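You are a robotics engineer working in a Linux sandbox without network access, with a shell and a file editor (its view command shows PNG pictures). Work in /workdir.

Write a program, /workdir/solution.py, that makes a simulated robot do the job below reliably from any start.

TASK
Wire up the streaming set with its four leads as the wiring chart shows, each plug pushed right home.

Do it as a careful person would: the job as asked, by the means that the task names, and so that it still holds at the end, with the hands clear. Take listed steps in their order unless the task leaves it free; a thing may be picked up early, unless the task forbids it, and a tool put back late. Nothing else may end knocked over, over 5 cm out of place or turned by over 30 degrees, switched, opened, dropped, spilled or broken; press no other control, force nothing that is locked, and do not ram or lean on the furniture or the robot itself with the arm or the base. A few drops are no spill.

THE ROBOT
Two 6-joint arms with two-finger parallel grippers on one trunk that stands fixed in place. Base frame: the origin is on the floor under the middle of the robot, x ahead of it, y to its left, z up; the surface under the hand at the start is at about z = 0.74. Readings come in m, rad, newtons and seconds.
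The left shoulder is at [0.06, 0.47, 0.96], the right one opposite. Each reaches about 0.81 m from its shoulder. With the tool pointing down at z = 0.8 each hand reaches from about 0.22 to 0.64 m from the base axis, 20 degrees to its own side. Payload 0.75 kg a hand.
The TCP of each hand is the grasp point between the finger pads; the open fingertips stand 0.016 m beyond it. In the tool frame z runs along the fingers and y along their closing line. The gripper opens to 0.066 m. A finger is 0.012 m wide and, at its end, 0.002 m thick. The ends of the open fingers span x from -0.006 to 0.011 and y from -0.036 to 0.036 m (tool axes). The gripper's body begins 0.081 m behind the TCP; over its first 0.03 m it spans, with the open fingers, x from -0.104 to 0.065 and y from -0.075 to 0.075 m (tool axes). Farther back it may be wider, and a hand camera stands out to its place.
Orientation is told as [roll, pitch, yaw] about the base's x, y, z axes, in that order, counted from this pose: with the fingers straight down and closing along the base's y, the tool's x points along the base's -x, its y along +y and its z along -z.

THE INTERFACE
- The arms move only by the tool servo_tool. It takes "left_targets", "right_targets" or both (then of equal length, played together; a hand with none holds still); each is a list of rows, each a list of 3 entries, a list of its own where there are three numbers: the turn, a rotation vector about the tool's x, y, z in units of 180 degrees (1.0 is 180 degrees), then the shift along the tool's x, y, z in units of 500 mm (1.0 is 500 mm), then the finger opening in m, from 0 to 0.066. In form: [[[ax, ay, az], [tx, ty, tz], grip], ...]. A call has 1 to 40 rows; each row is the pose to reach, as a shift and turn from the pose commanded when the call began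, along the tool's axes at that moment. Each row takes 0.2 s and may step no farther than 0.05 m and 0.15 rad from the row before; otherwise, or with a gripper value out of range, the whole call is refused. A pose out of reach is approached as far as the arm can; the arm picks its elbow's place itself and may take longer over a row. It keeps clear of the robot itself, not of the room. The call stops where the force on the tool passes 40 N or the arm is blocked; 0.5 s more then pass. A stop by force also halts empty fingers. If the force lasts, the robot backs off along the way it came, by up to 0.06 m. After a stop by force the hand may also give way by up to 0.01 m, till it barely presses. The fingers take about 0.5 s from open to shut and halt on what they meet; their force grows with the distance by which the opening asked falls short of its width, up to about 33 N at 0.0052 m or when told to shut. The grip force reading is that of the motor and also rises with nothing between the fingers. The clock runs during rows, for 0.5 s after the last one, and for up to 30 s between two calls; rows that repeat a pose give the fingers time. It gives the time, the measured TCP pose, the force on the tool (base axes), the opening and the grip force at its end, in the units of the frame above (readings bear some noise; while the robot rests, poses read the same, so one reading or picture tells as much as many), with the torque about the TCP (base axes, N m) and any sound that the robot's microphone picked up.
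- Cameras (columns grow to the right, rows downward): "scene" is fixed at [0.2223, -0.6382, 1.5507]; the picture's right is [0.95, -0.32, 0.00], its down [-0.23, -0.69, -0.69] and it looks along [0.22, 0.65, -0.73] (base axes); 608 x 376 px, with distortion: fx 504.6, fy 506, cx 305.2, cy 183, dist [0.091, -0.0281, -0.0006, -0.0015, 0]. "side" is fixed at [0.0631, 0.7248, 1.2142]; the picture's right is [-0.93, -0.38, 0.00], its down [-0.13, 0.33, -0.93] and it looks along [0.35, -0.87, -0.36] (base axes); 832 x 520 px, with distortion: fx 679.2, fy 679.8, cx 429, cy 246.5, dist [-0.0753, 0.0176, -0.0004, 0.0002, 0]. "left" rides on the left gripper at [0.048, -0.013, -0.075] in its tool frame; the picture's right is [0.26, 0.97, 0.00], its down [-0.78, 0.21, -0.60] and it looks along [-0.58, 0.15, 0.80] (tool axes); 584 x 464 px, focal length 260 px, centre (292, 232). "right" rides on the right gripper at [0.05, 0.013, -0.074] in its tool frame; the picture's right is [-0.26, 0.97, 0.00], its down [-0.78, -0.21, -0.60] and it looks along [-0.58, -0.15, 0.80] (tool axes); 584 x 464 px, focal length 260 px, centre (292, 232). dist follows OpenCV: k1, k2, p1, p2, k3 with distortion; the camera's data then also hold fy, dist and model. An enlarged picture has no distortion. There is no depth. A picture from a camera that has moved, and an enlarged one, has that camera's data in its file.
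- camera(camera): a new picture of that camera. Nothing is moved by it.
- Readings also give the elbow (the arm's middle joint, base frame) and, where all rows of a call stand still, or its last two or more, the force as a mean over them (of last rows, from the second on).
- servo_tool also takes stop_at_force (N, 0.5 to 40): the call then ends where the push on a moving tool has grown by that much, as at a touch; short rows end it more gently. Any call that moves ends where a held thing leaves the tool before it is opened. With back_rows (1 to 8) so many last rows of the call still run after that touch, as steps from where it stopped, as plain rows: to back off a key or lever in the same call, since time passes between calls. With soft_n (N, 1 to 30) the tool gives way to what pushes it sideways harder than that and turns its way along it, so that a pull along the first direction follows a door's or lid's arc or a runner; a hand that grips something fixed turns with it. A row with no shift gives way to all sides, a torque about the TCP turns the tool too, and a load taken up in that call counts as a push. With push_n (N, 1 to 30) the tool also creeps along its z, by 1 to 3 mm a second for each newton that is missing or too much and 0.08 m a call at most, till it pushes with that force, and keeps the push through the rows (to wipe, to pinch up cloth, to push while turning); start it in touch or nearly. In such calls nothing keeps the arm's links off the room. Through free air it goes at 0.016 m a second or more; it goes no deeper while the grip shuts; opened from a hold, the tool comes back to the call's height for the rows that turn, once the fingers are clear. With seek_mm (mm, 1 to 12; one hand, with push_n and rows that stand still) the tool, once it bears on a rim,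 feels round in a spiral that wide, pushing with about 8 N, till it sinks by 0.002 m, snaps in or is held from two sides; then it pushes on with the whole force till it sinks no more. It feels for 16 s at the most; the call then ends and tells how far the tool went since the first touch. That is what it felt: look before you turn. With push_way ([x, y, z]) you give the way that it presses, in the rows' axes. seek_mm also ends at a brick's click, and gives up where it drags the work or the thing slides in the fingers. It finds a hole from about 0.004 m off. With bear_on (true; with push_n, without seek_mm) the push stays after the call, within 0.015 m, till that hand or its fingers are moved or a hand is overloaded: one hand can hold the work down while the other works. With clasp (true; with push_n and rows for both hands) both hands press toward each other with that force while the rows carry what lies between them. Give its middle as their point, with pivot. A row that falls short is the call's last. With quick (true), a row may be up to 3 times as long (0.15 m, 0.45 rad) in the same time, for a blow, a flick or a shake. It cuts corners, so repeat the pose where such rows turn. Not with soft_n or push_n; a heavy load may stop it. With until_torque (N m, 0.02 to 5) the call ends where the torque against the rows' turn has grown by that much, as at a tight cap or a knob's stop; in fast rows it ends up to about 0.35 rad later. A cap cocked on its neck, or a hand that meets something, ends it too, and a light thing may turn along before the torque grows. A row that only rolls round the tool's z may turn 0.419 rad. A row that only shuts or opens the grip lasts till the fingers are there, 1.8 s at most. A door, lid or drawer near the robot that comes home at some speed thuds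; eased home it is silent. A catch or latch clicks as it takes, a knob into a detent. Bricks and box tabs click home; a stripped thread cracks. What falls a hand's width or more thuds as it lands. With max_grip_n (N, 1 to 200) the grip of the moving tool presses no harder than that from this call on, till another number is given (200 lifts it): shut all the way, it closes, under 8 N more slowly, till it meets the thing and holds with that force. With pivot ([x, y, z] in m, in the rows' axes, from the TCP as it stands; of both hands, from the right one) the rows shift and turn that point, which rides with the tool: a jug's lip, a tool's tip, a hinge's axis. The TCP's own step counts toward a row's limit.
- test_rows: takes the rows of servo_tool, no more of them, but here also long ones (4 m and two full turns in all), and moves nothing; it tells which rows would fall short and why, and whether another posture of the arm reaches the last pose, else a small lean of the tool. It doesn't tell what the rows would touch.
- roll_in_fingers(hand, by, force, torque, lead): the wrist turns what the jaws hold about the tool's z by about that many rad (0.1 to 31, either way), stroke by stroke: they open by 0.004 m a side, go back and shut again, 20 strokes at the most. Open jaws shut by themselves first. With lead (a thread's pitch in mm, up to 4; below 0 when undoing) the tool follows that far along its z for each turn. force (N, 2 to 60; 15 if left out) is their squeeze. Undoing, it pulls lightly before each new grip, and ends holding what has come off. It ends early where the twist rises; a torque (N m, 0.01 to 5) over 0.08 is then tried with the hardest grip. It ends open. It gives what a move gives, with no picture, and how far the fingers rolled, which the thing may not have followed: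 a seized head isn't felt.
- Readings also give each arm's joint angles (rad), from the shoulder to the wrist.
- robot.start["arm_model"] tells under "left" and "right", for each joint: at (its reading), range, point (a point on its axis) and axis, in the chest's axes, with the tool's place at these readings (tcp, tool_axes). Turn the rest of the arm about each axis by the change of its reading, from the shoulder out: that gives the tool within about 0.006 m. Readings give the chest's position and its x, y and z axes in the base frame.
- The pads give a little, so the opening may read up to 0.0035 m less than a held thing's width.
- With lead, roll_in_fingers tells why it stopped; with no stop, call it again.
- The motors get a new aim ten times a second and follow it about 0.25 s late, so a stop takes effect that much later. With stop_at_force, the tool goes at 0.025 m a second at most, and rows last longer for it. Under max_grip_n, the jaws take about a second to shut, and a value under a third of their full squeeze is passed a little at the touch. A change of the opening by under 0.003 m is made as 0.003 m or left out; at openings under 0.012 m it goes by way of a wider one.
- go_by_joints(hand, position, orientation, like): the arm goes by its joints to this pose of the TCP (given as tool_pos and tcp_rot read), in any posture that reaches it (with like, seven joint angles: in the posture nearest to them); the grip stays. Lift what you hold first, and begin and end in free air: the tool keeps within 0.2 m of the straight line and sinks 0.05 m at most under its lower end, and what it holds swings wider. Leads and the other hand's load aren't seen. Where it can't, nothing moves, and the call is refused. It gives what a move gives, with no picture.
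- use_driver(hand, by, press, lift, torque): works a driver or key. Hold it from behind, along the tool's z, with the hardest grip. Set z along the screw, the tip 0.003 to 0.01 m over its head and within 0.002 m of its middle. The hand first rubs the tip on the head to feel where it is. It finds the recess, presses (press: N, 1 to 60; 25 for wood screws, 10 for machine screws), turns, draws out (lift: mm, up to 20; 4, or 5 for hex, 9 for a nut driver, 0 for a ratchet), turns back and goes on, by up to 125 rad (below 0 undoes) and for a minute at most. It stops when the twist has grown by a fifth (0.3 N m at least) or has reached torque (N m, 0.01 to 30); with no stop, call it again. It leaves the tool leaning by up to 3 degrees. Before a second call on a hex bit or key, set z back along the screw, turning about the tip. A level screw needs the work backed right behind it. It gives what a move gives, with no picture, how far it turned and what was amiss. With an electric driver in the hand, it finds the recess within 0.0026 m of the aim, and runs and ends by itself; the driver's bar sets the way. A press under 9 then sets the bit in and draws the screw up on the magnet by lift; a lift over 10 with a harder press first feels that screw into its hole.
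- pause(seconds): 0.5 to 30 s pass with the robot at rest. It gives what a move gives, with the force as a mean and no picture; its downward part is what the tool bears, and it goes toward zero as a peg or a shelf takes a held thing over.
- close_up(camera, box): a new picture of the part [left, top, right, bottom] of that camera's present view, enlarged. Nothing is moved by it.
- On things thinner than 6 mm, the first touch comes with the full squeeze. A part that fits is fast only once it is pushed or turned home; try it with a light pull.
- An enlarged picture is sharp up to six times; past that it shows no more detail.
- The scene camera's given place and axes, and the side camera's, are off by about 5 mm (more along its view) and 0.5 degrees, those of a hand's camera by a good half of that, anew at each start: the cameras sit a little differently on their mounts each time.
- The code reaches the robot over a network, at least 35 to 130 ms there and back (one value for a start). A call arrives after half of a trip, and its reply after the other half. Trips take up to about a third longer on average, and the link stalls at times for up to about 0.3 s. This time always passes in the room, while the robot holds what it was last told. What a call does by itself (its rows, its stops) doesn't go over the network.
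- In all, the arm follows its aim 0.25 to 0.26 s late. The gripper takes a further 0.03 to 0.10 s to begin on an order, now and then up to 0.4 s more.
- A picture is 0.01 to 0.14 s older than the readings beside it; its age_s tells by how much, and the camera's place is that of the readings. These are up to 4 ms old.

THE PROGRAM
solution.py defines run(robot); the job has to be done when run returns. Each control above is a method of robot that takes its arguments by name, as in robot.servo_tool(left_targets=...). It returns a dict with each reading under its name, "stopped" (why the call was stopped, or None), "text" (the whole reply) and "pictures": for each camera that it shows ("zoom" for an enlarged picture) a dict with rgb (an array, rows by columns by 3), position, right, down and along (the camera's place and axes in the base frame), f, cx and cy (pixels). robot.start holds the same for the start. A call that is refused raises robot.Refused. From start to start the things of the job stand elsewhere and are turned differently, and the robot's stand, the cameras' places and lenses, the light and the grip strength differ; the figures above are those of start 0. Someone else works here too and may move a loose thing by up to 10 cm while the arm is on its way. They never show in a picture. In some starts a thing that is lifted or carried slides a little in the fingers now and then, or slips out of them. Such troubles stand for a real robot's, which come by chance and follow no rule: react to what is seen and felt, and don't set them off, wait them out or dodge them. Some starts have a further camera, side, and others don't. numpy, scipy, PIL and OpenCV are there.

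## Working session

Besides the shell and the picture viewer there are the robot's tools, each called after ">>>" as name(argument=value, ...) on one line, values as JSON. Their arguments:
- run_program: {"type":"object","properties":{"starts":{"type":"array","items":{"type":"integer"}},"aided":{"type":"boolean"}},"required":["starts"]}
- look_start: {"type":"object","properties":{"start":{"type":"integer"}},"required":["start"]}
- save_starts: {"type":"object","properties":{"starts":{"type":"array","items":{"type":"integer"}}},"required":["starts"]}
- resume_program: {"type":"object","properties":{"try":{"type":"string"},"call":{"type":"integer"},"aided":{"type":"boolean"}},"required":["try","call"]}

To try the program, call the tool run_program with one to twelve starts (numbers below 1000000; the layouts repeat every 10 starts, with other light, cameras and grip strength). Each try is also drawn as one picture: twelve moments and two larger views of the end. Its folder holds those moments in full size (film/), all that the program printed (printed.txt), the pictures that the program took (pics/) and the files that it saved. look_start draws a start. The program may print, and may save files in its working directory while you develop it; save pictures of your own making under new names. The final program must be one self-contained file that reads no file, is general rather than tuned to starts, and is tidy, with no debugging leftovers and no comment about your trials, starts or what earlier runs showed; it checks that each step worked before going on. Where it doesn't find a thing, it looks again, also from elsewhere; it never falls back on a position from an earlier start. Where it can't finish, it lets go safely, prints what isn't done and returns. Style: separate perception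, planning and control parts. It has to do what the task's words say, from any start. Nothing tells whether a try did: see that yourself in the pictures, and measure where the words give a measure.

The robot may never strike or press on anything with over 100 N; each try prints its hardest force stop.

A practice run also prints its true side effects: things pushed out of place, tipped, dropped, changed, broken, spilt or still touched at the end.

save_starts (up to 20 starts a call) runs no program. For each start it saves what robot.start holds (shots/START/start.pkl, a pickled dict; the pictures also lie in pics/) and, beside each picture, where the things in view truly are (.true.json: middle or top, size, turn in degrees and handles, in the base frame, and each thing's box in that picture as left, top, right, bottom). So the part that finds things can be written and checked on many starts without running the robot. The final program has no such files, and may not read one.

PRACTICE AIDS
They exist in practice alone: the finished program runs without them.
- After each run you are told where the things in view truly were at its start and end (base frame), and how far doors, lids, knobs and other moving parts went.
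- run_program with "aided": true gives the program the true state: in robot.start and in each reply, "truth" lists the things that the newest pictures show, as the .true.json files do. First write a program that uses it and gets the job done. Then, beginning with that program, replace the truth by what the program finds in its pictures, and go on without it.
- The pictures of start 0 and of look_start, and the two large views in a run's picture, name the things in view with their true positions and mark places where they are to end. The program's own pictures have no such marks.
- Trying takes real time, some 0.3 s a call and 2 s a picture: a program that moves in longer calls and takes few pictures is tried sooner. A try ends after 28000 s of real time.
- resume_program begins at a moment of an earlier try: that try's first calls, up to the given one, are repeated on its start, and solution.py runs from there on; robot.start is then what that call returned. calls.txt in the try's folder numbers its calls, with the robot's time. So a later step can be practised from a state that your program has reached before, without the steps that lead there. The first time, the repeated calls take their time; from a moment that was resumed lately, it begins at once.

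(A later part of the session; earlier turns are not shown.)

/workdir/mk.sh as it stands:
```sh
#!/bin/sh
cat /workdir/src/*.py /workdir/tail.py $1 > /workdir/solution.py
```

```bash
cd /workdir && cat src/b_vision.py
```

```text
# ======================================================================================================
# Perception
# ======================================================================================================

Fit = namedtuple("Fit", "pose share count information")
Plug = namedtuple("Plug", "kind pose share")


class View:
    """A picture, with its colour cast taken out and a mask of what stands in the way."""

    def __init__(self, picture, cast=1.0):
        self.rgb = picture["rgb"].astype(np.float32) / np.float32(cast)
        self.f = picture["f"]
        self.centre = np.array([picture["cx"], picture["cy"]]) - 0.5
        self.size = np.array(self.rgb.shape[1::-1])
        self.hidden = np.zeros(self.rgb.shape[:2], bool)
        r, g, b = np.moveaxis(cv2.GaussianBlur(self.rgb, (0, 0), 0.7), -1, 0)
        self.grey = (r + g + b) / 3
        red, yellow = (r - g) / (r + g + b + 30), (g - b) / (r + g + b + 30)
        self.tints = {
            "video": (red - abs(yellow)) / 0.36,
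            "network": (yellow - 0.9 * abs(red)) / 0.19,
            "sound": (-red + np.minimum(yellow, 0)) / 0.23,
            "usb": (-yellow - 3 * np.maximum(red, 0)) / 0.20,
        }
        self.coloured = np.max(list(self.tints.values()), axis=0) > 0.5
        self.foreign = {kind: grown(self.coloured & (tint < 0.1), 2) for kind, tint in self.tints.items()}

    def project(self, points):
        return points[..., :2] / np.maximum(points[..., 2:], 5 * MM) * self.f + self.centre

    def shows(self, pixels, mask=None):
        inside = ((pixels > 3) & (pixels < self.size - 4)).all(axis=-1)
        index = np.clip(pixels, 0, self.size - 1).astype(int)
        return inside & ~(self.hidden if mask is None else mask)[index[..., 1], index[..., 0]]

    def paint(self, hulls, pose, margin=0):
        """A mask of the pixels that these convex solids cover."""
        mask = np.zeros(self.grey.shape, np.uint8)
        for corners in hulls:
            pixels = np.clip(self.project(apply(pose, corners)), -2e4, 2e4).astype(np.float32)
            cv2.fillConvexPoly(mask, np.round(cv2.convexHull(pixels) * 8).astype(np.int32), 1, cv2.LINE_8, 3)
        return grown(mask, margin)


def disc(radius):
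    return cv2.getStructuringElement(cv2.MORPH_ELLIPSE, (2 * round(radius) + 1,) * 2)


def grown(mask, margin):
    return cv2.dilate(mask.astype(np.uint8), disc(margin)) > 0


def sample(image, pixels):
    flat = pixels.reshape(-1, pixels.shape[-2], 2).astype(np.float32)
    values = cv2.remap(image, flat, None, cv2.INTER_LINEAR, borderMode=cv2.BORDER_REPLICATE)
    return values.reshape(pixels.shape[:-1] + image.shape[2:])


def camera_pose(picture):
    return from_axes([picture[axis] for axis in ("right", "down", "along")], picture["position"])


def colour_cast(picture):
    """The colour that grey things have in this camera."""
    rgb = picture["rgb"].reshape(-1, 3).astype(float)
    level = rgb.mean(axis=1, keepdims=True) + 1e-3
    return np.median((rgb / level)[(level[:, 0] > 50) & (level[:, 0] < 235)], axis=0)


def outline(view, hulls, pose):
    """Points on the joint outline of convex solids, with their pixels, outward normals and solids' numbers."""
    shapes = []
    for corners in hulls:
        pixels = view.project(apply(pose, corners)).astype(np.float32)
        order = cv2.convexHull(pixels, returnPoints=False)[:, 0]
        shapes.append((corners[order], pixels[order], np.roll(pixels[order], -1, axis=0) - pixels[order]))
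    result = []
    for number, (corners, _, sides) in enumerate(shapes):
        run = np.r_[0, np.cumsum(np.linalg.norm(sides, axis=1))]
        stations = np.arange(0, run[-1], max(2.5, run[-1] / 240))
        i = np.searchsorted(run, stations, "right") - 1
        share = ((stations - run[i]) / (run[i + 1] - run[i]))[:, None]
        points = corners[i] + share * (np.roll(corners, -1, axis=0)[i] - corners[i])
        pixels, keep = view.project(apply(pose, points)), np.ones(len(points), bool)
        for _, starts, ways in shapes[:number] + shapes[number + 1:]:
            keep &= ((pixels[:, None] - starts) * unit(ways[:, ::-1] * [1, -1])).sum(axis=2).max(axis=1) > 2
        result.append((points[keep], pixels[keep], unit(sides[i][keep, ::-1] * [1, -1]), np.full(keep.sum(), number)))
    return [np.concatenate(column) for column in zip(*result)]


def adjust(view, pose, points, pixels, across, prior, prior_cov, scale):
    """Robust least squares for a model's pose in the camera, from points that should lie on image lines."""
    belief = inv(prior_cov)
    for _ in range(4):
        seen = apply(pose, points)
        error = ((view.project(seen) - pixels) * across).sum(axis=1)
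        slope = np.c_[across, -(across * seen[:, :2]).sum(axis=1) / seen[:, 2]] * view.f / seen[:, 2:] @ pose[:3, :3]
        jacobian = np.c_[slope, np.cross(points, slope)]
        weighted = jacobian.T / (1 + (error / scale) ** 2) / max(scale, 1.0) ** 2
        information = weighted @ jacobian
        pose = pose @ twist(np.linalg.solve(information + belief, -weighted @ error - belief @ untwist(inv(prior) @ pose)))
    return pose, error, information


def fit_fingers(view, gap, guess):
    """The tool's pose in its camera, from the outline of the dark fingers."""
    hulls = finger_hulls(gap)
    light = cv2.GaussianBlur(np.log(view.grey + 15), (0, 0), 1.0)
    points, _, outward, part = outline(view, hulls, guess)
    points, outward = apply(guess, points[part < 2][::2]), outward[part < 2][::2]
    grid = np.arange(-12, 13) * MM
    shifts = np.array(list(itertools.product(grid, grid, grid[::3])))
    scores = []
    for some in np.array_split(shifts, 12):
        pixels = view.project(points + some[:, None])
        contrast = sample(light, pixels + 4 * outward) - sample(light, pixels - 4 * outward)
        scores.extend(np.clip(contrast, -1, 0.6).sum(axis=1))
    pose = shifted(guess, *shifts[np.argmax(scores)])
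    for reach in (8, 4, 2, 2):
        points, pixels, outward, part = outline(view, hulls, pose)
        steps = np.arange(-reach, reach + 0.01, 0.5)
        slope = np.gradient(sample(view.grey, pixels[:, None] + steps[:, None] * outward[:, None]), axis=1)
        shown = (part < 2) & view.shows(pixels)
        good = shown & (slope.max(axis=1) > 2)
        found = pixels + steps[slope.argmax(axis=1)][:, None] * outward
        pose, error, information = adjust(view, pose, points[good], found[good], outward[good], guess,
                                          np.diag(spread(4, 0.15) ** 2), max(reach / 3, 1.0))
    count = (abs(error) < 1.5).sum()
    return Fit(pose, count / max(shown.sum(), 1), count, information)


def search_set(view, guess, cov):
    """The set's pose in the camera at which its light, dark and wooden parts best fit the picture."""
    smooth = cv2.GaussianBlur(view.rgb, (0, 0), 1.2)
    warmth = (smooth[..., 0] - smooth[..., 2]) / (smooth.sum(axis=2) + 60)
    layers = np.dstack([np.log(smooth.mean(axis=2) + 15), warmth, ~view.hidden]).astype(np.float32)
    layers[[0, -1], :, 2] = layers[:, [0, -1], 2] = 0

    def score(steps):
        values = sample(layers, view.project(np.array([apply(guess @ twist(s), SURFACE_POINTS) for s in steps])))
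        shown = values[..., 2:]
        count = shown.sum(axis=1, keepdims=True) + 1
        a, b = ((v - (v * shown).sum(axis=1, keepdims=True) / count) * shown for v in (values[..., :2], SURFACE_LOOKS))
        likeness = (a * b).sum(axis=1) / np.sqrt((a * a).sum(axis=1) * (b * b).sum(axis=1) + 1e-3)
        oddness = ((steps @ inv(cov)) * steps).sum(axis=1)
        return likeness.mean(axis=1) * (count[:, 0, 0] / len(SURFACE_POINTS)) ** 0.15 - 0.002 * oddness

    random = np.random.default_rng(0)
    steps = random.multivariate_normal(np.zeros(6), cov, 4000)
    scores = np.concatenate([score(some) for some in np.array_split(steps, 8)])
    for size in np.geomspace(1, 0.05, 20):
        best = np.argsort(-scores)[:int(10 + 90 * size)]
        steps, scores = steps[best], scores[best]
        young = steps[random.integers(len(steps), size=400)] + random.normal(size=(400, 6)) * size * spread(10, 2)
        steps, scores = np.r_[steps, young], np.r_[scores, score(young)]
    return guess @ twist(steps[scores.argmax()])


def match_set_edges(view, pose, reach):
    """Which of the set's edge points are in view, which were found, their pixels and their normals."""
    covered = view.hidden | grown(view.coloured, 4)
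    pixels = view.project(apply(pose, EDGE_POINTS))
    along = unit(view.project(apply(pose, EDGE_POINTS + 1e-4 * EDGE_ALONG)) - pixels)
    lighter = view.project(apply(pose, EDGE_POINTS + 1e-4 * EDGE_LIGHTER)) - pixels
    across = along[:, ::-1] * [-1, 1]
    across *= np.sign((lighter * across).sum(axis=1))[:, None]
    steps = np.arange(-round(reach) - 1.5, round(reach) + 1.51, 0.5)
    rays = pixels[:, None] + steps[:, None] * across[:, None]
    profile = sum(sample(view.grey, rays + a * along[:, None]) for a in (-1.5, 0, 1.5)) / 3
    slope = profile[:, 2:] - profile[:, :-2]
    slope = np.where(EDGE_SIGNED[:, None], slope, abs(slope))
    peak = slope[:, 1:-1].argmax(axis=1) + 1
    a, b, c = (slope[np.arange(len(peak)), peak + k] for k in (-1, 0, 1))
    offset = steps[1:-1][peak] + 0.5 * np.clip((a - c) / (2 * (a - 2 * b + c) - 1e-9), -1, 1)
    found = pixels + offset[:, None] * across
    shown = view.shows(pixels, covered) & (apply(pose, EDGE_POINTS)[:, 2] > 0.02)
    return shown, shown & (b > 1.5) & (b >= a) & (b >= c) & view.shows(found, covered), found, across


def fit_set(view, pose, prior, cov, reaches=(3.0, 2.0, 1.0, 0.8, 0.8)):
    """The set's pose in the camera from its edges, sought within so many millimetres."""
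    for reach in reaches:
        reach = max(reach * MM * view.f / abs(inv(pose)[0, 3]) * 0.8, 1.0)
        shown, good, found, across = match_set_edges(view, pose, reach)
        pose, error, information = adjust(view, pose, EDGE_POINTS[good], found[good], across[good], prior, cov,
                                          max(reach / 4, 0.4))
    count = (EDGE_OF_SOCKET[good] & (abs(error) < max(0.6, reach / 3))).sum()
    return Fit(pose, count / max((shown & EDGE_OF_SOCKET).sum(), 1), count, information)


def find_set(view, guess, cov):
    """Fit the set where only a rough guess is at hand. Its sockets look alike, so try their neighbours too."""
    rough = search_set(view, guess, cov)
    starts = [rough @ frame((0, y * MM, 0)) for y in range(-40, 41, 5)]
    return max((fit_set(view, start, guess, cov, (6, 4, 3, 2, 1, 1)) for start in starts), key=lambda fit: fit.count)


def match_plug_outline(view, kind, pose, reach):
    """The outline points that were found, their pixels, their normals, and how many were in view."""
    points, pixels, outward, _ = outline(view, HULLS[kind], pose)
    shown = view.shows(pixels) & (points[:, 0] > -KINDS[kind].length - 0.99 * GUARD)
    crossed = shown & ~view.shows(pixels - outward, view.foreign[kind])
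    steps = np.arange(-reach - 2, reach + 2.01, 0.5)
    rays = pixels[:, None] + steps[:, None] * outward[:, None]
    tint = sample(view.tints[kind], rays)
    leaves = (tint[:, 3:-4] >= 0.42) & (tint[:, 4:-3] < 0.42) & (tint[:, :-7] > 0.47) & (tint[:, 7:] < 0.37)
    nearest = np.where(leaves, abs(steps[3:-4]), np.inf).argmin(axis=1) + 3
    change = np.linalg.norm(np.gradient(sample(view.rgb, rays), axis=1), axis=2)
    change *= abs(np.arange(len(steps)) - nearest[:, None] - 0.5) < 4
    weight = np.maximum(change - 0.6 * change.max(axis=1, keepdims=True), 0) + 1e-9
    found = pixels + ((weight @ steps) / weight.sum(axis=1))[:, None] * outward
    good = shown & ~crossed & leaves.any(axis=1) & view.shows(found)
    return points[good], found[good], outward[good], shown.sum() - 0.7 * crossed.sum()


def fit_plug(view, kind, guess, deviations, reaches=(3.0, 1.5, 1.0, 0.6)):
    """A plug's pose in the camera from its outline, sought within so many millimetres."""
    middle = frame((-KINDS[kind].length / 2, 0, 0))
    cov = adjoint(middle) @ np.diag(deviations ** 2) @ adjoint(middle).T
    per_mm = MM * view.f / np.linalg.norm((guess @ middle)[:3, 3])
    pose = guess
    for reach in reaches:
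        reach = max(reach * per_mm, 1.5)
        points, pixels, outward, shown = match_plug_outline(view, kind, pose, reach)
        if len(points) < 10:
            return Fit(guess, 0.0, 0, None)
        pose, error, information = adjust(view, pose, points, pixels, outward, guess, cov, max(reach / 4, 0.6))
    count = (abs(error) < max(1.0, 0.3 * per_mm)).sum()
    return Fit(pose, count / shown, count, information)


def likeness_to_plug(view, kind, pose):
    """How well the lead's colour fills this outline and stops at it, from -1 to 1."""
    _, pixels, outward, _ = outline(view, HULLS[kind], pose)
    step = 1.8 * MM * view.f / np.linalg.norm(pose[:3, 3]) * outward
    inside, outside = (np.clip(sample(view.tints[kind], pixels + s) / 0.7, 0, 1) for s in (-step, step))
    return ((inside - outside) * view.shows(pixels)).mean()


def best_plug_fit(view, kind, poses, deviations):
    """The fit from the first of these poses or, if that is poor, from the likeliest of them."""
    fits = [fit_plug(view, kind, poses[0], deviations)]
    if fits[0].share < 0.8:
        poses = sorted(poses, key=lambda pose: -likeness_to_plug(view, kind, pose))
        fits += [fit_plug(view, kind, pose, deviations) for pose in poses[:5]]
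    return max(fits, key=lambda fit: fit.count)


def find_held_plug(view, kind, guess):
    """A plug between the fingers, where it may have slid and tipped."""
    middle = frame((-KINDS[kind].length / 2, 0, 0))
    slides = itertools.product(np.arange(-12, 13, 3) * MM, np.arange(-6, 4, 3) * MM, np.arange(-32, 33, 8) * DEG)
    poses = [guess @ middle @ frame((x, 0, z), pitch=pitch) @ inv(middle) for x, z, pitch in slides]
    return best_plug_fit(view, kind, [guess] + poses, spread((3, 1, 3), (2, 8, 2)))


def stand_off(view, camera, socket):
    """How far the plug in this socket stands off from home, or None if there is no plug."""
    seat = camera @ seat_of(socket)
    poses = [seat @ frame((-x, 0, 0), pitch=pitch * DEG)
             for x in np.arange(0, KINDS[socket.kind].tongue, 2 * MM) for pitch in (0, -8)]
    fit = best_plug_fit(view, socket.kind, poses, spread((3, 0.4, 0.4), (2, 4, 2)))
    return -(inv(seat) @ fit.pose)[0, 3] if fit.share > 0.5 else None


MAP_CELL = 1.5 * MM
MAP_POINTS = np.stack(np.meshgrid(np.arange(-0.33, 0, MAP_CELL), np.arange(-0.45, 0.45, MAP_CELL), [TABLE + 5 * MM],
                                  indexing="ij"), axis=-1)[:, :, 0]


def lying(kind, x, y, yaw):
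    """The pose of a plug that lies on the table with its body's middle at x, y."""
    return frame((x, y, TABLE + KINDS[kind].height / 2), yaw=yaw) @ frame((KINDS[kind].length / 2, 0, 0))


def middle_of(plug):
    return apply(plug.pose, [-KINDS[plug.kind].length / 2, 0, 0])


def same_plug(one, other):
    apart = np.linalg.norm(middle_of(one) - middle_of(other))
    return one.kind == other.kind and apart < KINDS[one.kind].width


def distinct(plugs):
    """These plugs, best first, without those that are second sightings."""
    kept = []
    for plug in sorted(plugs, key=lambda plug: -plug.share):
        if not any(same_plug(plug, other) for other in kept):
            kept.append(plug)
    return kept


def fit_lying_plug(view, camera, kind, pose):
    fit = fit_plug(view, kind, camera @ pose, spread((5, 5, 1.5), (2, 3, 10)), (4.0, 2.5, 1.5, 1.0, 0.6))
    return Plug(kind, inv(camera) @ fit.pose, min(fit.share, likeness_to_plug(view, kind, fit.pose) / 0.75))


def in_full_view(view, camera, plug):
    ends = np.outer(np.linspace(4 * MM, -KINDS[plug.kind].length - GUARD, 5), [1, 0, 0])
    return view.shows(view.project(apply(camera @ plug.pose, ends))).all()


def find_plugs(view, camera, known):
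    """The plugs that lie on the table in this view, best first; camera is the set's pose in the camera."""
    pixels = view.project(apply(camera, MAP_POINTS))
    shown = view.shows(pixels)
    plugs = [fit_lying_plug(view, camera, old.kind, old.pose) for old in known if in_full_view(view, camera, old)]
    for kind, size in KINDS.items():
        mask = ((sample(view.tints[kind], pixels) > 0.45) & shown).astype(np.uint8)
        count, labels = cv2.connectedComponents(cv2.morphologyEx(mask, cv2.MORPH_OPEN, disc(0.3 * size.width / MAP_CELL)))
        for label in range(1, count):
            cells = MAP_POINTS[labels == label]
            placed = Plug(kind, lying(kind, *cells.mean(axis=0)[:2], 0), 0)
            if not 0.25 < len(cells) * MAP_CELL ** 2 / (size.length * size.width) < 5 or any(
                    plug.share > 0.85 and same_plug(plug, placed) for plug in plugs):
                continue
            poses = [lying(kind, *cells.mean(axis=0)[:2], yaw) @ frame((along * MM, 0, 0))
                     for yaw in np.arange(0, 360, 15) * DEG for along in (-5, 0, 5)]
            poses.sort(key=lambda pose: -likeness_to_plug(view, kind, camera @ pose))
            plugs.append(max((fit_lying_plug(view, camera, kind, pose) for pose in poses[:5]), key=lambda p: p.share))
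    return distinct(plug for plug in plugs if plug.share > 0.55 and in_full_view(view, camera, plug))


class Calibration:
    """Where a hand truly is in the set's frame, learnt from its camera's sightings of the set.

    The unknowns are the set's pose in the base frame, an offset for each joint and one for the tool.
    """

    AHEAD = frame((0.5, 0.0, 0.79))
    PRIOR = np.r_[spread((25, 80, 15), (0.3, 0.3, 4)), np.array([1, 1, 1, 4, 4, 4]) * DEG, spread(1.5, 0.5)]
    SLOP = spread(0.5, 0.15)

    def __init__(self, chain):
        self.chain = chain
        self.values = np.zeros(18)
        self.cov = np.diag(self.PRIOR ** 2)
        self.sightings = []
        self.remainder = np.eye(4)

    def model(self, joints):
        """The hand's pose by the present values, and its twist in the set's frame for a change of each."""
        base = inv(self.AHEAD @ twist(self.values[:6]))
        tool, jacobian = self.chain.forward(joints + self.values[6:12])
        pose = base @ tool @ twist(self.values[12:])
        return pose, np.c_[-np.eye(6), adjoint(base @ frame(tool[:3, 3])) @ jacobian, adjoint(pose)]

    def slop(self, pose):
        return adjoint(pose) @ np.diag(self.SLOP ** 2) @ adjoint(pose).T

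    def from_base(self, pose):
        return inv(self.AHEAD @ twist(self.values[:6])) @ pose

    def pose(self, joints):
        return self.model(joints)[0] @ self.remainder

    def doubt(self, joints):
        pose, jacobian = self.model(joints)
        return jacobian @ self.cov @ jacobian.T + 2 * self.slop(pose)

    def solve(self, pose, joints):
        """The joints' readings at which the hand has this pose, and whether they reach it."""
        tool = self.AHEAD @ twist(self.values[:6]) @ pose @ inv(twist(self.values[12:]) @ self.remainder)
        joints, reached = self.chain.solve(tool, joints + self.values[6:12])
        return joints - self.values[6:12], reached

    def learn(self, joints, pose, information):
        """Take in a sighting, given as the pose that best suits both it and what was known before."""
        loose = information + inv(adjoint(pose) @ np.diag(spread(20, 8) ** 2) @ adjoint(pose).T)
        seen = twist(inv(loose) @ inv(self.doubt(joints)) @ untwist(pose @ inv(self.pose(joints)))) @ pose
        self.sightings.append((joints, seen, inv(inv(loose) + self.slop(pose))))
        for _ in range(3):
            normal, pull = np.diag(self.PRIOR ** -2), -self.values / self.PRIOR ** 2
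            for angles, measured, weight in self.sightings:
                expected, jacobian = self.model(angles)
                error = untwist(measured @ inv(expected))
                weighted = jacobian.T @ weight / max(1.0, np.sqrt(error @ weight @ error) / 4)
                normal, pull = normal + weighted @ jacobian, pull + weighted @ error
            self.cov = inv(normal)
            self.values = self.values + self.cov @ pull
        self.remainder = inv(self.model(joints)[0]) @ pose
```

```bash
cd /workdir && cat src/c_plan.py tail.py
```

```text
# ======================================================================================================
# Planning
# ======================================================================================================

Grasp = namedtuple("Grasp", "hand pose opening width")
Job = namedtuple("Job", "plug grasp socket place")
PITCHES = np.array([27, 22, 32, 17, 12]) * DEG
FINGER_POINTS = finger_points(0.0)
CORD = 4.5 * MM


def hand_at(x, y, z, pitch=0.0, yaw=0.0):
    """A hand's pose, with its fingers leaning forward from straight down by the pitch."""
    return frame((x, y, z), pitch=-pitch, yaw=yaw) @ FINGERS_DOWN


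def backed(pose, distance):
    """A hand's pose, drawn back along its fingers."""
    return pose @ frame((0, 0, -distance))


def grasp_pose(kind, behind, pitch):
    """The hand's pose in a lying plug's frame, with the finger ends so far behind its front and just off the table."""
    height = 0.8 * MM + FINGER_END * np.sin(pitch) - KINDS[kind].height / 2
    return backed(hand_at(-behind, 0, height, pitch), FINGER_TIP)


def solids(plugs):
    """What the fingers must keep clear of, as blocks: each a pose and two opposite corners."""
    blocks = [(np.eye(4), (0, box.right, TABLE), (box.depth, box.left, box.top)) for box in BOXES]
    blocks.append((np.eye(4), (BOARD_FRONT, BOARD_RIGHT, TABLE), (BOXES[0].depth, BOARD_LEFT, BOARD_TOP)))
    for plug in plugs:
        size = KINDS[plug.kind]
        half = np.array([size.width, size.height]) / 2
        blocks.append((plug.pose, (-size.length - GUARD, *-half), (size.tongue, *half)))
    return blocks


def fingers_clear(pose, opening, blocks):
    """Whether fingers with this opening can come in along their length to this pose."""
    points = FINGER_POINTS + np.sign(FINGER_POINTS) * [0, opening / 2, 0]
    points = np.vstack([apply(backed(pose, distance), points) for distance in (0, 0.02, 0.04)])
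    for place, low, high in blocks:
        local = apply(inv(place), points)
        if ((local > np.array(low) - MM) & (local < np.array(high) + MM)).all(axis=1).any():
            return False
    return True


def fit_to_push(hand, socket, held):
    """Whether a plug that sits like this in the fingers can be pushed home in this socket."""
    size, pose = KINDS[socket.kind], seat_of(socket) @ inv(held)
    x, _, z = apply(inv(held), [0, 0, FINGER_TIP])
    firm = x > 4 * MM - size.length and z < 0.8 * MM
    return firm and fingers_clear(pose, size.width, solids([])) and hand.ease(pose) > 1


def possible_grasps(hands, plug, blocks, holds, pitches):
    """The ways to take a plug, best first. A hold is a distance behind its front with the width there."""
    for (behind, width), room, pitch in itertools.product(holds, (14 * MM, 8 * MM), pitches):
        pose = grasp_pose(plug.kind, behind, pitch)
        able = [hand for hand in hands if hand.ease(plug.pose @ pose) > 1]
        if able and fingers_clear(plug.pose @ pose, width + room, blocks):
            yield from (Grasp(hand, pose, width + room, width) for hand in able)


def grasp_for(hands, plug, socket, blocks):
    """A grasp by which a hand can both take this plug and push it into this socket, or None."""
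    size = KINDS[plug.kind]
    hands = sorted(hands, key=lambda hand: -hand.ease(seat_of(socket) @ grasp_pose(plug.kind, 0, PITCHES[0])))
    for grasp in possible_grasps(hands, plug, blocks, [(size.length / 2, size.width)], PITCHES):
        if grasp.hand.ease(seat_of(socket) @ grasp.pose) > 1.25:
            return grasp
    return None


def nearness(distance, close, far):
    return float(np.clip((far - abs(distance)) / (far - close), 0, 1))


def free_places(plug, loose, filled):
    """Where a plug could be laid down in front of the set, best first."""
    def cost(place):
        x, y, yaw = place
        crowd = sum(nearness(np.hypot((x - middle_of(other)[0]) / 2, y - middle_of(other)[1]), 0.02, 0.04) for other in loose)
        shade = sum(nearness(y - socket.y, 0.015, 0.04) for socket in filled)
        return 3 * crowd + shade + np.linalg.norm(middle_of(plug)[:2] - (x, y)) / 0.08 + abs(yaw)

    places = itertools.product((-0.075, -0.1, -0.13), np.arange(-0.3, 0.3, 0.01), (0, -0.25, 0.25))
    return [lying(plug.kind, *place) for place in sorted(places, key=cost)[:240]]


def plan_move(hands, plug, socket, loose, filled, blocks):
    """A job that lays an awkward plug where it can be taken for its socket, or else nearer to that socket."""
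    size = KINDS[plug.kind]
    holds = [(size.length / 2, size.width), (size.length - 5 * MM, size.width), (size.length + GUARD + 6 * MM, CORD)]
    places = free_places(plug, loose, filled)
    grasps = list(itertools.islice(possible_grasps(hands, plug, blocks, holds, [*PITCHES, 40 * DEG, 0]), 12))
    for place in places if grasps else []:
        if grasp_for(hands, plug._replace(pose=place), socket, blocks):
            for grasp in grasps:
                pose = place @ grasp.pose
                if grasp.hand.ease(pose) > 1 and fingers_clear(pose, grasp.opening, blocks):
                    return Job(plug, grasp, None, place)
    return None


def plan_job(hands, loose, sockets, filled, setbacks):
    """The first job of the order in which plugged-in leads lie least in the way of the loose plugs."""
    fixed = [Plug(socket.kind, seat_of(socket), 1) for socket in filled]
    others = [loose[:i] + loose[i + 1:] for i in range(len(loose))]
    pairs = [(i, socket) for i, plug in enumerate(loose) for socket in sockets if socket.kind == plug.kind]
    grasps = {(i, socket): grasp_for(hands, loose[i], socket, solids([])) for i, socket in pairs}
    ys = [middle_of(plug)[1] for plug in loose]

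    @functools.lru_cache(None)
    def cost(pair, done):
        """What this job and the best order of the others cost, once some are done."""
        (i, socket), taken, used = pair, {i for i, _ in done}, {socket for _, socket in done}
        rest = [(j, other) for j, other in pairs if j not in taken | {i} and other not in used | {socket}]
        own = 2.0 * (grasps[pair] is None)
        own += sum(nearness(ys[i] - other.y, 0.015, 0.045) for other in used | set(filled))
        own += sum(0.25 for j in {j for j, _ in rest} if (ys[j] - ys[i]) * (ys[j] - socket.y) < 0)
        own += sum(0.4 for j, other in rest if other.kind == socket.kind and (ys[j] - ys[i]) * (other.y - socket.y) < 0)
        return own + min((cost(other, done | {pair}) for other in rest), default=0)

    def first_cost(pair):
        idle = grasps[pair] is None or not grasps[pair].hand.active
        return cost(pair, frozenset()) + 0.6 * setbacks[pair[1]] + 0.1 * idle

    for i, socket in sorted(pairs, key=first_cost):
        blocks = solids(fixed + others[i])
        grasp = grasp_for(hands, loose[i], socket, blocks)
        job = Job(loose[i], grasp, socket, None) if grasp else plan_move(hands, loose[i], socket, others[i], filled, blocks)
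        if job:
            return job
    return None


# ---------------- development only ----------------
import pickle as _pk, io as _io, os as _os, time as _time, traceback as _tb
from scipy.spatial.transform import Rotation as _R
np.set_printoptions(suppress=True,precision=1,linewidth=220)
def _show(T): return np.r_[T[:3,3]*1000,_R.from_matrix(T[:3,:3]).as_euler('xyz',degrees=True)]
_LOG=[];_NOTES=[];_STATE={'t':0};_SNAPS={};_VIEWS=[]
def _p(*a): _NOTES.append(' '.join(str(x) for x in (f"[{len(_LOG)-1} {_STATE['t']:.0f}s]",*a)))
class _Rec:
    def __init__(s,r):
        s._r=r;s.start=r.start;s.Refused=r.Refused;_LOG.append(('start',{},s._pack(r.start)))
    def _pack(s,rep):
        rep=dict(rep);rep['pictures']={k:{**p,'rgb':cv2.imencode('.png',p['rgb'])[1]} for k,p in (rep.get('pictures') or {}).items() if k!='scene' and k!='side'};return rep
    def __getattr__(s,n):
        def f(**k):
            rep=getattr(s._r,n)(**k);_LOG.append((n,k,s._pack(rep)));_STATE['t']=rep.get('time_s',_STATE['t'])
            x=[l for l in rep['text'].split('\n') if l.startswith(('heard','stopped','the '))]
            if x: _p('   >>',x)
            return rep
        return f
class _Pk(_pk.Pickler):
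    def persistent_id(s,o):
        if isinstance(o,_Rec): return 'robot'
        if isinstance(o,type) and globals().get(o.__name__) is o and o is not Counter: return o.__name__
def _snap(w):
    b=_io.BytesIO();e=[h.eases for h in w.hands];l=[h.lens for h in w.hands];r=[h.arm.reply for h in w.hands]
    for h in w.hands: h.eases={};h.lens={**h.lens,'rgb':np.broadcast_to(np.uint8(0),h.lens['rgb'].shape)[...,:0]};h.arm.reply={}
    _Pk(b).dump(w);_SNAPS[len(_LOG)-1]=b.getvalue()
    for h,x,y,z in zip(w.hands,e,l,r): h.eases=x;h.lens=y;h.arm.reply=z
def _load(run,call,robot):
    class U(_pk.Unpickler):
        def persistent_load(s,n): return robot if n=='robot' else globals()[n]
    return U(_io.BytesIO(_pk.load(open(f'/workdir/runs/{run}/snaps.pkl','rb'))[call])).load()
def _wrap(owner,name,after,before=None):
    g=globals() if owner is None else None
    f=g[name] if g else getattr(owner,name)
    def w(*a,**k):
        if before: before(*a,**k)
        r=f(*a,**k)
        if after: after(r,*a,**k)
        return r
    if g: g[name]=w
    else: setattr(owner,name,w)
def _pl(ps): return ' '.join(f"{p.kind[0]}({middle_of(p)[0]*1e3:.0f},{middle_of(p)[1]*1e3:.0f},{heading(p.pose)/DEG:.0f}|{p.share:.2f})" for p in ps)
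def _F(h): return h.arm.reply[h.arm.side+'_wrist_force']
_wrap(Hand,'go',lambda r,h,*P,**k:_p('  go',h.arm.side,_show(P[-1]@FINGERS_DOWN),'err',_show(h.pose@FINGERS_DOWN)-_show(P[-1]@FINGERS_DOWN),'F',_F(h),'q',h.arm.joints[[2,4]].round(2).tolist()))
_wrap(Hand,'set_grip',lambda r,h,*a,**k:_p('  grip',round(a[0],4),h.arm.gap,h.arm.reply[h.arm.side+'_grasp_force'],_show(h.pose@FINGERS_DOWN)))
def _nudge(r,h,shift,force=0,*a,**k):
    w=_STATE['w'];s=_STATE['socket'];_p('  nudge',np.array(shift)*1e3,force,'tip',w.hold.tip(s)*1e3,_show(w.hold.pose)[3:],'F',_F(h))
_wrap(Hand,'nudge',_nudge)
_wrap(Wiring,'enter',None,lambda w,s:(_STATE.update(socket=s),_snap(w),_p(' ENTER',s.name)))
_wrap(Wiring,'push_home',None,lambda w,s,*a:(_STATE.update(socket=s),_p(' PUSH',s.name,a)))
_wrap(Wiring,'put_back',None,lambda w:_p('PUT BACK'))
_wrap(Wiring,'push_again',None,lambda w,s:_p('PUSH AGAIN',s.name))
_wrap(Wiring,'step',None,lambda w:(_STATE.update(w=w),_snap(w)))
_wrap(Wiring,'observe',lambda r,w,*a,**k:_p('  loose',_pl(w.loose)))
_wrap(None,'fit_fingers',lambda r,v,g,P:_p('  fingers',round(r.share,2),_show(inv(P)@r.pose)))
_wrap(None,'find_plugs',lambda r,*a:_p('  plugs',_pl(r)))
_wrap(None,'stand_off',lambda r,v,c,s:_p(' STANDOFF',s.name,r and round(r*1e3,1),round(_STATE['best'].share,2),_show(inv(c@seat_of(s))@_STATE['best'].pose)))
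_wrap(None,'plan_job',lambda j,*a:_p('JOB',j and (j.socket.name if j.socket else ('MOVE',_show(j.place)),j.grasp.hand.arm.side,_show(j.grasp.pose@FINGERS_DOWN)[[0,4]],round(j.grasp.opening*1e3),_pl([j.plug])),f"cpu {_time.process_time()-_STATE['cpu']:.1f}"),lambda *a:_STATE.update(cpu=_time.process_time()))
def _locate(h,view,search=False,_f=Hand.locate):
    H=h.pose;r=_f(h,view,search);_p('  locate',r,_STATE['set'],_show(h.pose@FINGERS_DOWN)-_show(H@FINGERS_DOWN));return r
Hand.locate=_locate
_wrap(None,'fit_set',lambda r,*a:_STATE.update(set=(round(float(r.share),2),int(r.count))))
_wrap(None,'find_set',lambda r,*a:_STATE.update(set=('find',round(float(r.share),2),int(r.count))))
_wrap(None,'best_plug_fit',lambda r,*a,**k:_STATE.update(best=r))
def _measure(o,_f=Hold.measure):
    held=o.held;_f(o);_VIEWS.append((len(_LOG)-1,o.kind,o.hand.camera,o.hand.mount,o.held,o.hand.arm.gap,o.hand.cast,_STATE.get('socket') and _STATE['socket'].name))
    _p('  held',round(_STATE['best'].share,2),_show(inv(held)@o.held),'in set',_show(o.pose))
Hold.measure=_measure
_print=print
def print(*a): _p('PRINT',*a);_print(*a)
def _guarded(f,robot):
    t=_time.time()
    try: f(_Rec(robot))
    except Exception: _p(_tb.format_exc());raise
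    finally:
        _p('real',round(_time.time()-t),'cpu',round(_time.process_time()))
        _pk.dump(_LOG,open('out.pkl','wb'));_pk.dump(_SNAPS,open('snaps.pkl','wb'));_pk.dump(_VIEWS,open('views.pkl','wb'));open('notes.txt','w').write('\n'.join(_NOTES)+'\n')
_run=run
def run(robot): _guarded(_run,robot)
```

```bash
cd /workdir && cat src/d_control.py
```

```text
# ======================================================================================================
# Control
# ======================================================================================================

class Setback(Exception):
    """A step did not work, and the plan has to be made anew."""


class Arm:
    """An arm as its motors read it. Its joints are springs with friction: each trails its aim by some play."""

    PLAY = np.array([5.3, 12.5, 8.2, 1.7, 1.3, 4.5]) * 1e-3
    STIFFNESS = np.array([85.0, 100.0, 200.0, 42.0, 45.0, 10.0])

    def __init__(self, robot, side):
        self.robot, self.side = robot, side
        self.chain = Kinematics(robot.start, side)
        self.grip = WIDE_OPEN
        self.lead = np.zeros(6)
        self.read(robot.start)
        self.mount = inv(camera_pose(robot.start["pictures"][side])) @ self.pose

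    def read(self, reply):
        self.reply = reply
        self.gap = reply[self.side + "_finger_gap"]
        self.joints = np.array(reply[self.side + "_joint angles"])[self.chain.used]
        self.arrive(frame(reply[self.side + "_tool_pos"], *reply[self.side + "_tcp_rot"]) @ FINGERS_DOWN)

    def arrive(self, pose):
        self.pose = pose
        self.joints = self.chain.solve(pose, self.joints)[0]

    def play(self, aims):
        """Give the motors these aims, one to a row."""
        for first in range(0, len(aims), 40):
            some = aims[first:first + 40]
            start = inv(self.chain.forward(self.joints + self.lead)[0])
            steps = [untwist(start @ self.chain.forward(aim)[0]) for aim in some]
            rows = [[(step[3:] / np.pi).tolist(), (step[:3] / 0.5).tolist(), self.grip] for step in steps]
            reply = self.robot.servo_tool(**{self.side + "_targets": rows})
            self.read(reply)
            self.lead = np.zeros(6) if reply["stopped"] else some[-1] - self.joints
            if reply["stopped"]:
                break
        return reply

    def follow(self, path):
        """Move through these joint angles and come to rest at the last."""
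        aims, before, lead = [], self.joints, np.clip(self.lead, -self.PLAY, self.PLAY)
        for joints in path:
            moved = abs(joints - before) > 0.7e-3
            lead = np.where(moved, np.sign(joints - before) * self.PLAY, lead)
            before = np.where(moved, joints, before)
            aims.append(joints + lead)
        reply = self.play(aims + aims[-1:])
        if not reply["stopped"]:
            self.lead = lead
        return reply

    def ramp(self, aim, rows):
        """Bring the motors' aim evenly to this one."""
        return self.play([*np.linspace(self.joints + self.lead, aim, rows + 1)[1:], aim])

    def picture(self, box=None):
        reply = self.robot.close_up(camera=self.side, box=box) if box else self.robot.camera(camera=self.side)
        picture = reply["pictures"]["zoom" if box else self.side]
        self.arrive(camera_pose(picture) @ self.mount)
        return picture


class Hand:
    """An arm with its camera, moved and read in the set's frame."""

    TRAVEL_HEIGHT = 0.042

    def __init__(self, robot, side):
        self.arm = Arm(robot, side)
        self.side = 1 if side == "left" else -1
        self.lens = robot.start["pictures"][side]
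        self.mount = self.arm.mount
        self.cast = colour_cast(self.lens)
        self.calibration = Calibration(self.arm.chain)
        self.active = True
        self.eases = {}

    @property
    def pose(self):
        return self.calibration.pose(self.arm.joints)

    @property
    def camera(self):
        """The set's pose in the camera."""
        return self.mount @ inv(self.pose)

    def ease(self, pose):
        """How easily the hand takes this pose; 1 is just enough."""
        key = np.round(pose, 4).tobytes()
        if key not in self.eases:
            bearing = np.arctan2(0.47 - self.side * pose[1, 3], 0.4)
            usual = np.array([bearing, 0.7, 1.5, -0.5 * self.side, 0.8, bearing])
            joints, reached = self.calibration.solve(pose, usual)
            self.eases[key] = self.arm.chain.ease(joints) if reached else -1.0
        return self.eases[key]

    def go(self, *poses, stride=0.03):
        """Move along straight lines through these poses."""
        path, start = [self.arm.joints], self.pose
        for end in poses:
            step = untwist(inv(start) @ end)
            count = int(max(np.linalg.norm(step[:3]) / stride, np.linalg.norm(step[3:]) / 0.1)) + 1
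            for i in range(count):
                path.append(self.calibration.solve(between(start, end, (i + 1) / count), path[-1])[0])
            start = end
        self.active = True
        stopped = self.arm.follow(path[1:])["stopped"]
        if stopped:
            raise Setback(stopped.split(": ")[-1].split(";")[0])

    def travel(self, pose, *onward, stride=0.03):
        """Go up, across and down, so as to pass over the plugs and cords."""
        ends = [shifted(p, z=self.TRAVEL_HEIGHT - p[2, 3]) for p in (self.pose, pose) if p[2, 3] < self.TRAVEL_HEIGHT]
        self.go(*ends, pose, *onward, stride=stride)

    def nudge(self, shift, force=0.0, point=(0, 0, 0), rows=2):
        """Shift the motors' aim, and add to it what bears straight toward the set with this force at this point."""
        arm = self.arm
        aim = arm.joints + arm.lead
        turn = arm.pose[:3, :3] @ self.pose[:3, :3].T
        aim = arm.chain.solve(shifted(arm.chain.forward(aim)[0], *turn @ shift), aim)[0]
        slopes = self.calibration.model(arm.joints)[1][:, 6:12]
        torques = force * slopes.T @ np.r_[1, 0, 0, np.cross(point, [1, 0, 0])]
        return arm.ramp(aim + torques / Arm.STIFFNESS, rows)

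        self.arm.grip = float(min(opening, WIDE_OPEN))
        self.arm.play([self.arm.joints + self.arm.lead])

    def let_go(self):
        """Stop pressing, open the fingers a little and draw them back."""
        self.arm.ramp(self.arm.joints, 3)
        self.set_grip(self.arm.gap + 12 * MM)
        self.go(backed(self.pose, max(0.03, 0.02 - self.pose[2, 3])), stride=0.01)

    def park(self):
        if self.active:
            self.travel(self.calibration.from_base(hand_at(0.32, 0.33 * self.side, 0.98)))
            self.active = False

    def look(self, at=None, zoom=1):
        """A view through the camera, enlarged round a point of the set's frame if one is given."""
        box = None
        if at is not None:
            size, (x, y, depth) = np.array(self.lens["rgb"].shape[1::-1]), apply(self.camera, at)
            middle = np.array([x, y]) / depth * self.lens["f"] + [self.lens["cx"], self.lens["cy"]]
            middle = np.clip(middle, size / zoom / 2, size - size / zoom / 2)
            box = [int(edge) for edge in np.r_[middle - size / zoom / 2, middle + size / zoom / 2]]
        view = View(self.arm.picture(box), self.cast)
        view.hidden = view.paint(finger_hulls(self.arm.gap), self.mount, 2 + zoom)
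        return view

    def locate(self, view, search=False):
        """Correct the hand's pose by the set in this view, and tell whether the set was seen well."""
        guess, cov = self.camera, self.calibration.doubt(self.arm.joints)
        fit = fit_set(view, guess, guess, cov)
        if search and fit.share < 0.8:
            fit = find_set(view, guess, cov)
        if fit.share < 0.7 or fit.count < (100 if not self.calibration.sightings else 20):
            return False
        self.calibration.learn(self.arm.joints, inv(fit.pose) @ self.mount, fit.information)
        return True


class Hold:
    """A plug in a hand's fingers, with its pose in the tool's frame."""

    def __init__(self, hand, kind, held, width):
        self.hand, self.kind, self.held, self.width = hand, kind, held, width

    @property
    def pose(self):
        return self.hand.pose @ self.held

    @property
    def lost(self):
        return not -2.5 * MM < self.hand.arm.gap - self.width < 1.5 * MM

    def carrying(self, pose):
        """The hand's pose that gives the plug this one."""
        return pose @ inv(self.held)

    def tip(self, socket):
        """Where the tongue's tip is, counted from this socket's mouth."""
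        return apply(inv(seat_of(socket)) @ self.pose, [KINDS[self.kind].tongue, 0, 0])

    def measure(self):
        """See how the plug sits in the fingers now."""
        if self.lost:
            raise Setback(f"the {self.kind} plug is not between the fingers")
        view = self.hand.look(apply(self.pose, [-12 * MM, 0, 0]), 3)
        fit = find_held_plug(view, self.kind, self.hand.mount @ self.held)
        if fit.share < 0.5:
            raise Setback(f"the {self.kind} plug is not seen between the fingers")
        self.held = inv(self.hand.mount) @ fit.pose


class Wiring:
    """The job as a whole."""

    HOME = 1.0 * MM
    AIMS = np.array([(0, 0), (0, 0), (0, -1.2), (1.2, 0), (-1.2, 0), (0, 1.2)]) * MM

    def __init__(self, robot):
        self.robot = robot
        self.hands = [Hand(robot, side) for side in ("left", "right")]
        self.loose = []
        self.filled = {}
        self.doubtful = set()
        self.hold = None
        self.setbacks = Counter()

    @property
    def empty(self):
        return [socket for socket in SOCKETS if socket.wired and socket not in self.filled]

    @property
    def missing(self):
        return len(self.empty) - len(self.loose)

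    def use(self, hand):
        for other in self.hands:
            if other is not hand:
                other.park()

    def look(self, hand, at=None, zoom=1):
        """A view in which the plugs that are in their sockets count as hidden."""
        view = hand.look(at, zoom)
        for socket in self.filled:
            view.hidden |= view.paint(HULLS[socket.kind], hand.camera @ seat_of(socket), 3 * zoom)
        return view

    # ---- Finding the set and the plugs ----

    def calibrate(self, hand):
        self.use(hand)
        for x, y, z in ((0.36, 0.05, 0.97), (0.33, 0.15, 1.0), (0.36, -0.03, 0.94), (0.39, 0.1, 0.92)):
            hand.travel(hand.calibration.from_base(hand_at(x, y * hand.side, z, 27 * DEG)))
            picture = hand.arm.picture()
            view = View(picture, hand.cast)
            fingers = fit_fingers(view, hand.arm.gap, hand.mount)
            hand.mount = fingers.pose if fingers.share > 0.6 else hand.mount
            view.hidden = view.paint(finger_hulls(hand.arm.gap), hand.mount, 3)
            if fingers.share > 0.6 and hand.locate(view, search=True):
                break
        else:
            raise Setback("the set was not found")
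        for y, pitch, yaw in ((0.03, 25, -15), (0.14, 20, -25), (0.10, 27, 15)):
            pose = hand.calibration.from_base(hand_at(0.38, y * hand.side, 0.87, pitch * DEG, yaw * hand.side * DEG))
            hand.travel(pose)
            self.observe(hand, search=True)

    def observe(self, hand, search=False):
        """Look, and bring the list of loose plugs up to date."""
        view = self.look(hand)
        hand.locate(view, search)
        found = find_plugs(view, hand.camera, self.loose)
        unseen = [old._replace(share=0.9 * old.share) for old in self.loose if not in_full_view(view, hand.camera, old)]
        wanted, self.loose = Counter(socket.kind for socket in self.empty), []
        for plug in distinct(found + unseen):
            if wanted[plug.kind] > 0:
                wanted[plug.kind] -= 1
                self.loose.append(plug)

    def search(self):
        """Look over the table from one place after another, till no plug is missing."""
        rounds = [(-0.13, 0.16, 0, (0.05, 0.2)), (-0.2, 0.16, 0, (0.0, 0.12, 0.3)), (-0.13, 0.07, 25, (0.0, 0.08, 0.16, 0.28)),
                  (-0.28, 0.16, 0, (0.05, 0.2)), (-0.11, 0.12, 0, (0.0, 0.12, 0.34))]
        for x, z, pitch, ys in rounds:
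            for hand in sorted(self.hands, key=lambda hand: not hand.active):
                poses = [hand.calibration.from_base(hand_at(0.35, y * hand.side, 0.9, pitch * DEG)) for y in ys]
                for pose in sorted(poses, key=lambda pose: abs(pose[1, 3] - hand.pose[1, 3])):
                    pose = shifted(pose, x=x - pose[0, 3], z=z - pose[2, 3])
                    if self.missing and hand.ease(pose) > 1:
                        self.use(hand)
                        hand.arm.grip = WIDE_OPEN
                        hand.travel(pose)
                        self.observe(hand)

    def inspect(self):
        """Look at one of the doubtful sockets: is a plug in it, and is it home?"""
        def viewpoint(hand, socket):
            poses = [hand_at(-0.055, socket.y + hand.side * aside, 0.055, pitch) for aside in (0, 0.02) for pitch in PITCHES]
            return next((pose for pose in poses if hand.ease(pose) > 1), None)

        choices = [(hand, socket) for hand in self.hands for socket in self.doubtful if viewpoint(hand, socket) is not None]
        if not choices:
            self.doubtful.clear()
            return
        hand, socket = min(choices, key=lambda c: abs(c[0].pose[1, 3] - c[1].y) + (not c[0].active))
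        self.use(hand)
        self.doubtful.remove(socket)
        hand.arm.grip = WIDE_OPEN
        for shift in ((0, 0, 0), (-0.025, 0.015 * hand.side, 0), (0.02, 0, 0.02)):
            hand.travel(shifted(viewpoint(hand, socket), *shift))
            hand.locate(hand.look())
            distance = stand_off(hand.look((-0.015, socket.y, 0), 3), hand.camera, socket)
            if distance is not None:
                self.filled[socket] = distance
                return
        self.filled.pop(socket, None)

    # ---- Taking a plug and laying it down ----

    def close_on(self, plug, grasp):
        hand, goal = grasp.hand, plug.pose @ grasp.pose
        for allowed in (1, 1.5, 2.5):
            hand.go(goal, stride=5 * MM)
            if (abs(hand.pose - goal)[:3, 3] < allowed * np.array([2.5, 2.5, 1.2]) * MM).all():
                break
        else:
            hand.go(backed(hand.pose, 0.04), stride=0.01)
            raise Setback(f"the fingers did not get round the {plug.kind} plug")
        held = inv(hand.pose) @ plug.pose
        held[1, 3] = 0
        self.hold = Hold(hand, plug.kind, held, grasp.width)
        hand.set_grip(0.0)
        if self.hold.lost:
            raise Setback(f"the fingers did not close on the {plug.kind} plug")

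    def take(self, plug, grasp):
        """Take a loose plug and lift it. Tells whether it still lay where it had been seen."""
        hand = grasp.hand
        self.use(hand)
        hand.arm.grip = WIDE_OPEN
        hand.travel(backed(plug.pose @ grasp.pose, 0.06))
        self.observe(hand)
        plug = next((other for other in self.loose if same_plug(plug, other)), None)
        for distance in (20 * MM, 0):
            if plug is None:
                return False
            self.loose = [other for other in self.loose if not same_plug(plug, other)]
            seen = fit_lying_plug(self.look(hand, middle_of(plug), 2.5), hand.camera, plug.kind, plug.pose)
            plug = seen._replace(pose=lying(plug.kind, *middle_of(seen)[:2], heading(seen.pose)))
            if plug.share < 0.55:
                return False
            hand.arm.grip = grasp.opening
            if distance:
                hand.go(backed(plug.pose @ grasp.pose, distance), stride=0.01)
        self.close_on(plug, grasp)
        hand.go(shifted(hand.pose, z=0.012), backed(shifted(hand.pose, z=0.012), 0.02), stride=0.01)
        return True

    def lay_down(self, place):
        hold, hand = self.hold, self.hold.hand
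        pose = hold.carrying(place)
        lowest = apply(pose, FINGER_POINTS)[:, 2].min()
        pose = shifted(pose, z=max(TABLE + MM - lowest, 0.5 * MM))
        if np.linalg.norm(hold.pose[:3, 3] - place[:3, 3]) < 0.08 and hold.pose[2, 3] < TABLE + 0.045:
            hand.go(shifted(pose, z=0.02), stride=0.02)
        else:
            hand.travel(backed(pose, 0.03), stride=0.02)
        hand.go(pose, stride=6 * MM)
        self.hold = None
        hand.let_go()
        self.loose.append(Plug(hold.kind, place, 0.6))

    def put_back(self):
        """Get a hand free again after a setback."""
        hold, hand = self.hold, self.hold.hand
        self.setbacks[hold] += 1
        if hand.arm.gap > 3 * MM and hold.pose[2, 3] > TABLE + 0.015 and self.setbacks[hold] < 3:
            hand.go(shifted(hand.pose, x=min(0, -0.04 - hold.pose[0, 3])), stride=6 * MM)
            places = free_places(Plug(hold.kind, hold.pose, 1), self.loose, self.filled)
            place = next((place for place in places if hand.ease(hold.carrying(place)) > 0.7), None)
            if place is not None:
                return self.lay_down(place)
        self.hold = None
        hand.let_go()

    # ---- Plugging in ----

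    def enter(self, socket):
        """Bring the held plug's tongue into the socket's mouth. Gives the force with which the hand then bears on it."""
        hold, hand, mouth = self.hold, self.hold.hand, seat_of(socket)[:3, 3]

        def before(distance, y=0.0, z=0.0):
            return hold.carrying(seat_of(socket) @ frame((-KINDS[socket.kind].tongue - distance, y, z)))

        hold.measure()
        if not fit_to_push(hand, socket, hold.held):
            raise Setback(f"the {socket.kind} plug sits badly in the fingers")
        hand.travel(before(0.032), before(0.02), stride=0.02)
        for aside in self.AIMS:
            hand.locate(self.look(hand))
            hold.measure()
            if not fit_to_push(hand, socket, hold.held):
                raise Setback(f"the {socket.kind} plug has slid in the fingers")
            hand.go(before(11 * MM, *aside), stride=4 * MM)
            self.doubtful.add(socket)
            for depth, gain in ((-6.5 * MM, 0.6), (-3 * MM, 0.6), (0, 0.5)):
                hand.nudge((np.r_[depth, aside] - hold.tip(socket)) * [1, gain, gain])
                if depth < -5 * MM:
                    hold.measure()
            force = 0
            for more, least in ((7, 0.6 * MM), (2, 1.0 * MM), (2, 1.4 * MM)):
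                force += more
                hand.nudge(np.zeros(3), more, mouth, 4)
                if hold.lost or not least < hold.tip(socket)[0] < 1.8 * MM:
                    break
            hold.measure()
            if hold.tip(socket)[0] > 1.6 * MM and np.linalg.norm(hold.tip(socket)[1:]) < 2 * MM:
                return force
            hand.nudge([-0.012, 0, 0], -force, mouth, 3)
            hand.go(before(0.02), stride=6 * MM)
            self.doubtful.discard(socket)
        raise Setback(f"the {socket.kind} plug does not find its way in")

    def push_home(self, socket, force, aimed):
        """Bear on the plug harder and harder, along its axis, till it snaps in. Its tip has been aimed so deep."""
        hold, hand, tongue = self.hold, self.hold.hand, KINDS[socket.kind].tongue
        for more in [3] * int((22 - force) / 3) + [0] * 3:
            depth = hold.tip(socket)[0]
            onward = max(min(depth + 3 * MM, tongue) - aimed, 0) if more else 2.5 * MM
            aimed += onward
            reply = hand.nudge([onward, 0, 0], more, seat_of(socket)[:3, 3])
            if "snap" in reply["text"] or reply["stopped"] or hold.lost or hold.tip(socket)[0] > tongue + 2.5 * MM:
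                break
        self.doubtful.add(socket)
        self.hold = None
        hand.let_go()

    def push_again(self, socket):
        """Take hold of a plug that is in its socket but not home, and push it in."""
        plug = Plug(socket.kind, seat_of(socket) @ frame((-self.filled[socket], 0, 0)), 1)
        self.setbacks[socket.name] += 1
        grasp = grasp_for(self.hands, plug, socket, solids([]))
        if grasp is None:
            raise Setback(f"the plug in {socket.name} is out of reach")
        self.use(grasp.hand)
        grasp.hand.arm.grip = grasp.opening
        grasp.hand.travel(backed(plug.pose @ grasp.pose, 0.04))
        grasp.hand.locate(self.look(grasp.hand))
        grasp.hand.go(backed(plug.pose @ grasp.pose, 0.015), stride=0.01)
        self.close_on(plug, grasp)
        grasp.hand.arm.ramp(grasp.hand.arm.joints, 1)
        self.push_home(socket, 0, self.hold.tip(socket)[0] - 3 * MM)

    # ---- The job ----

    def carry_out(self, job):
        try:
            if not self.take(job.plug, job.grasp):
                self.setbacks[job.socket] += 0.25
            elif job.socket is None:
                self.lay_down(job.place)
            else:
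                self.push_home(job.socket, self.enter(job.socket), 0.0)
        except Setback:
            self.setbacks[job.socket] += 1
            raise

    def step(self):
        """Do the next thing that needs doing, and tell whether there was any."""
        short = [s for s, distance in self.filled.items() if distance > self.HOME and self.setbacks[s.name] < 3]
        raw = [hand for hand in self.hands if len(hand.calibration.sightings) < 3]
        if self.hold:
            self.put_back()
        elif raw:
            self.calibrate(raw[0])
        elif self.doubtful:
            self.inspect()
        elif short:
            self.push_again(short[0])
        elif self.empty:
            self.search()
            job = plan_job(self.hands, self.loose, self.empty, self.filled, self.setbacks)
            if job is None:
                return False
            self.carry_out(job)
            if len(self.empty) == 1:
                self.doubtful.update(self.filled)
        else:
            return False
        return True

    def work(self):
        for _ in range(120):
            try:
                if not self.step():
                    break
            except (Setback, self.robot.Refused) as setback:
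                print(f"Setback: {setback}")
        for hand in self.hands:
            hand.park()
        undone = [s.name for s in SOCKETS if s.wired and self.filled.get(s, np.inf) > self.HOME]
        print("Not plugged home: " + ", ".join(undone) if undone else "All eight plugs are home.")


def run(robot):
    Wiring(robot).work()
```

```bash
cd /workdir && ./mk.sh && python -c "import solution"
```

```text
(no output)
```

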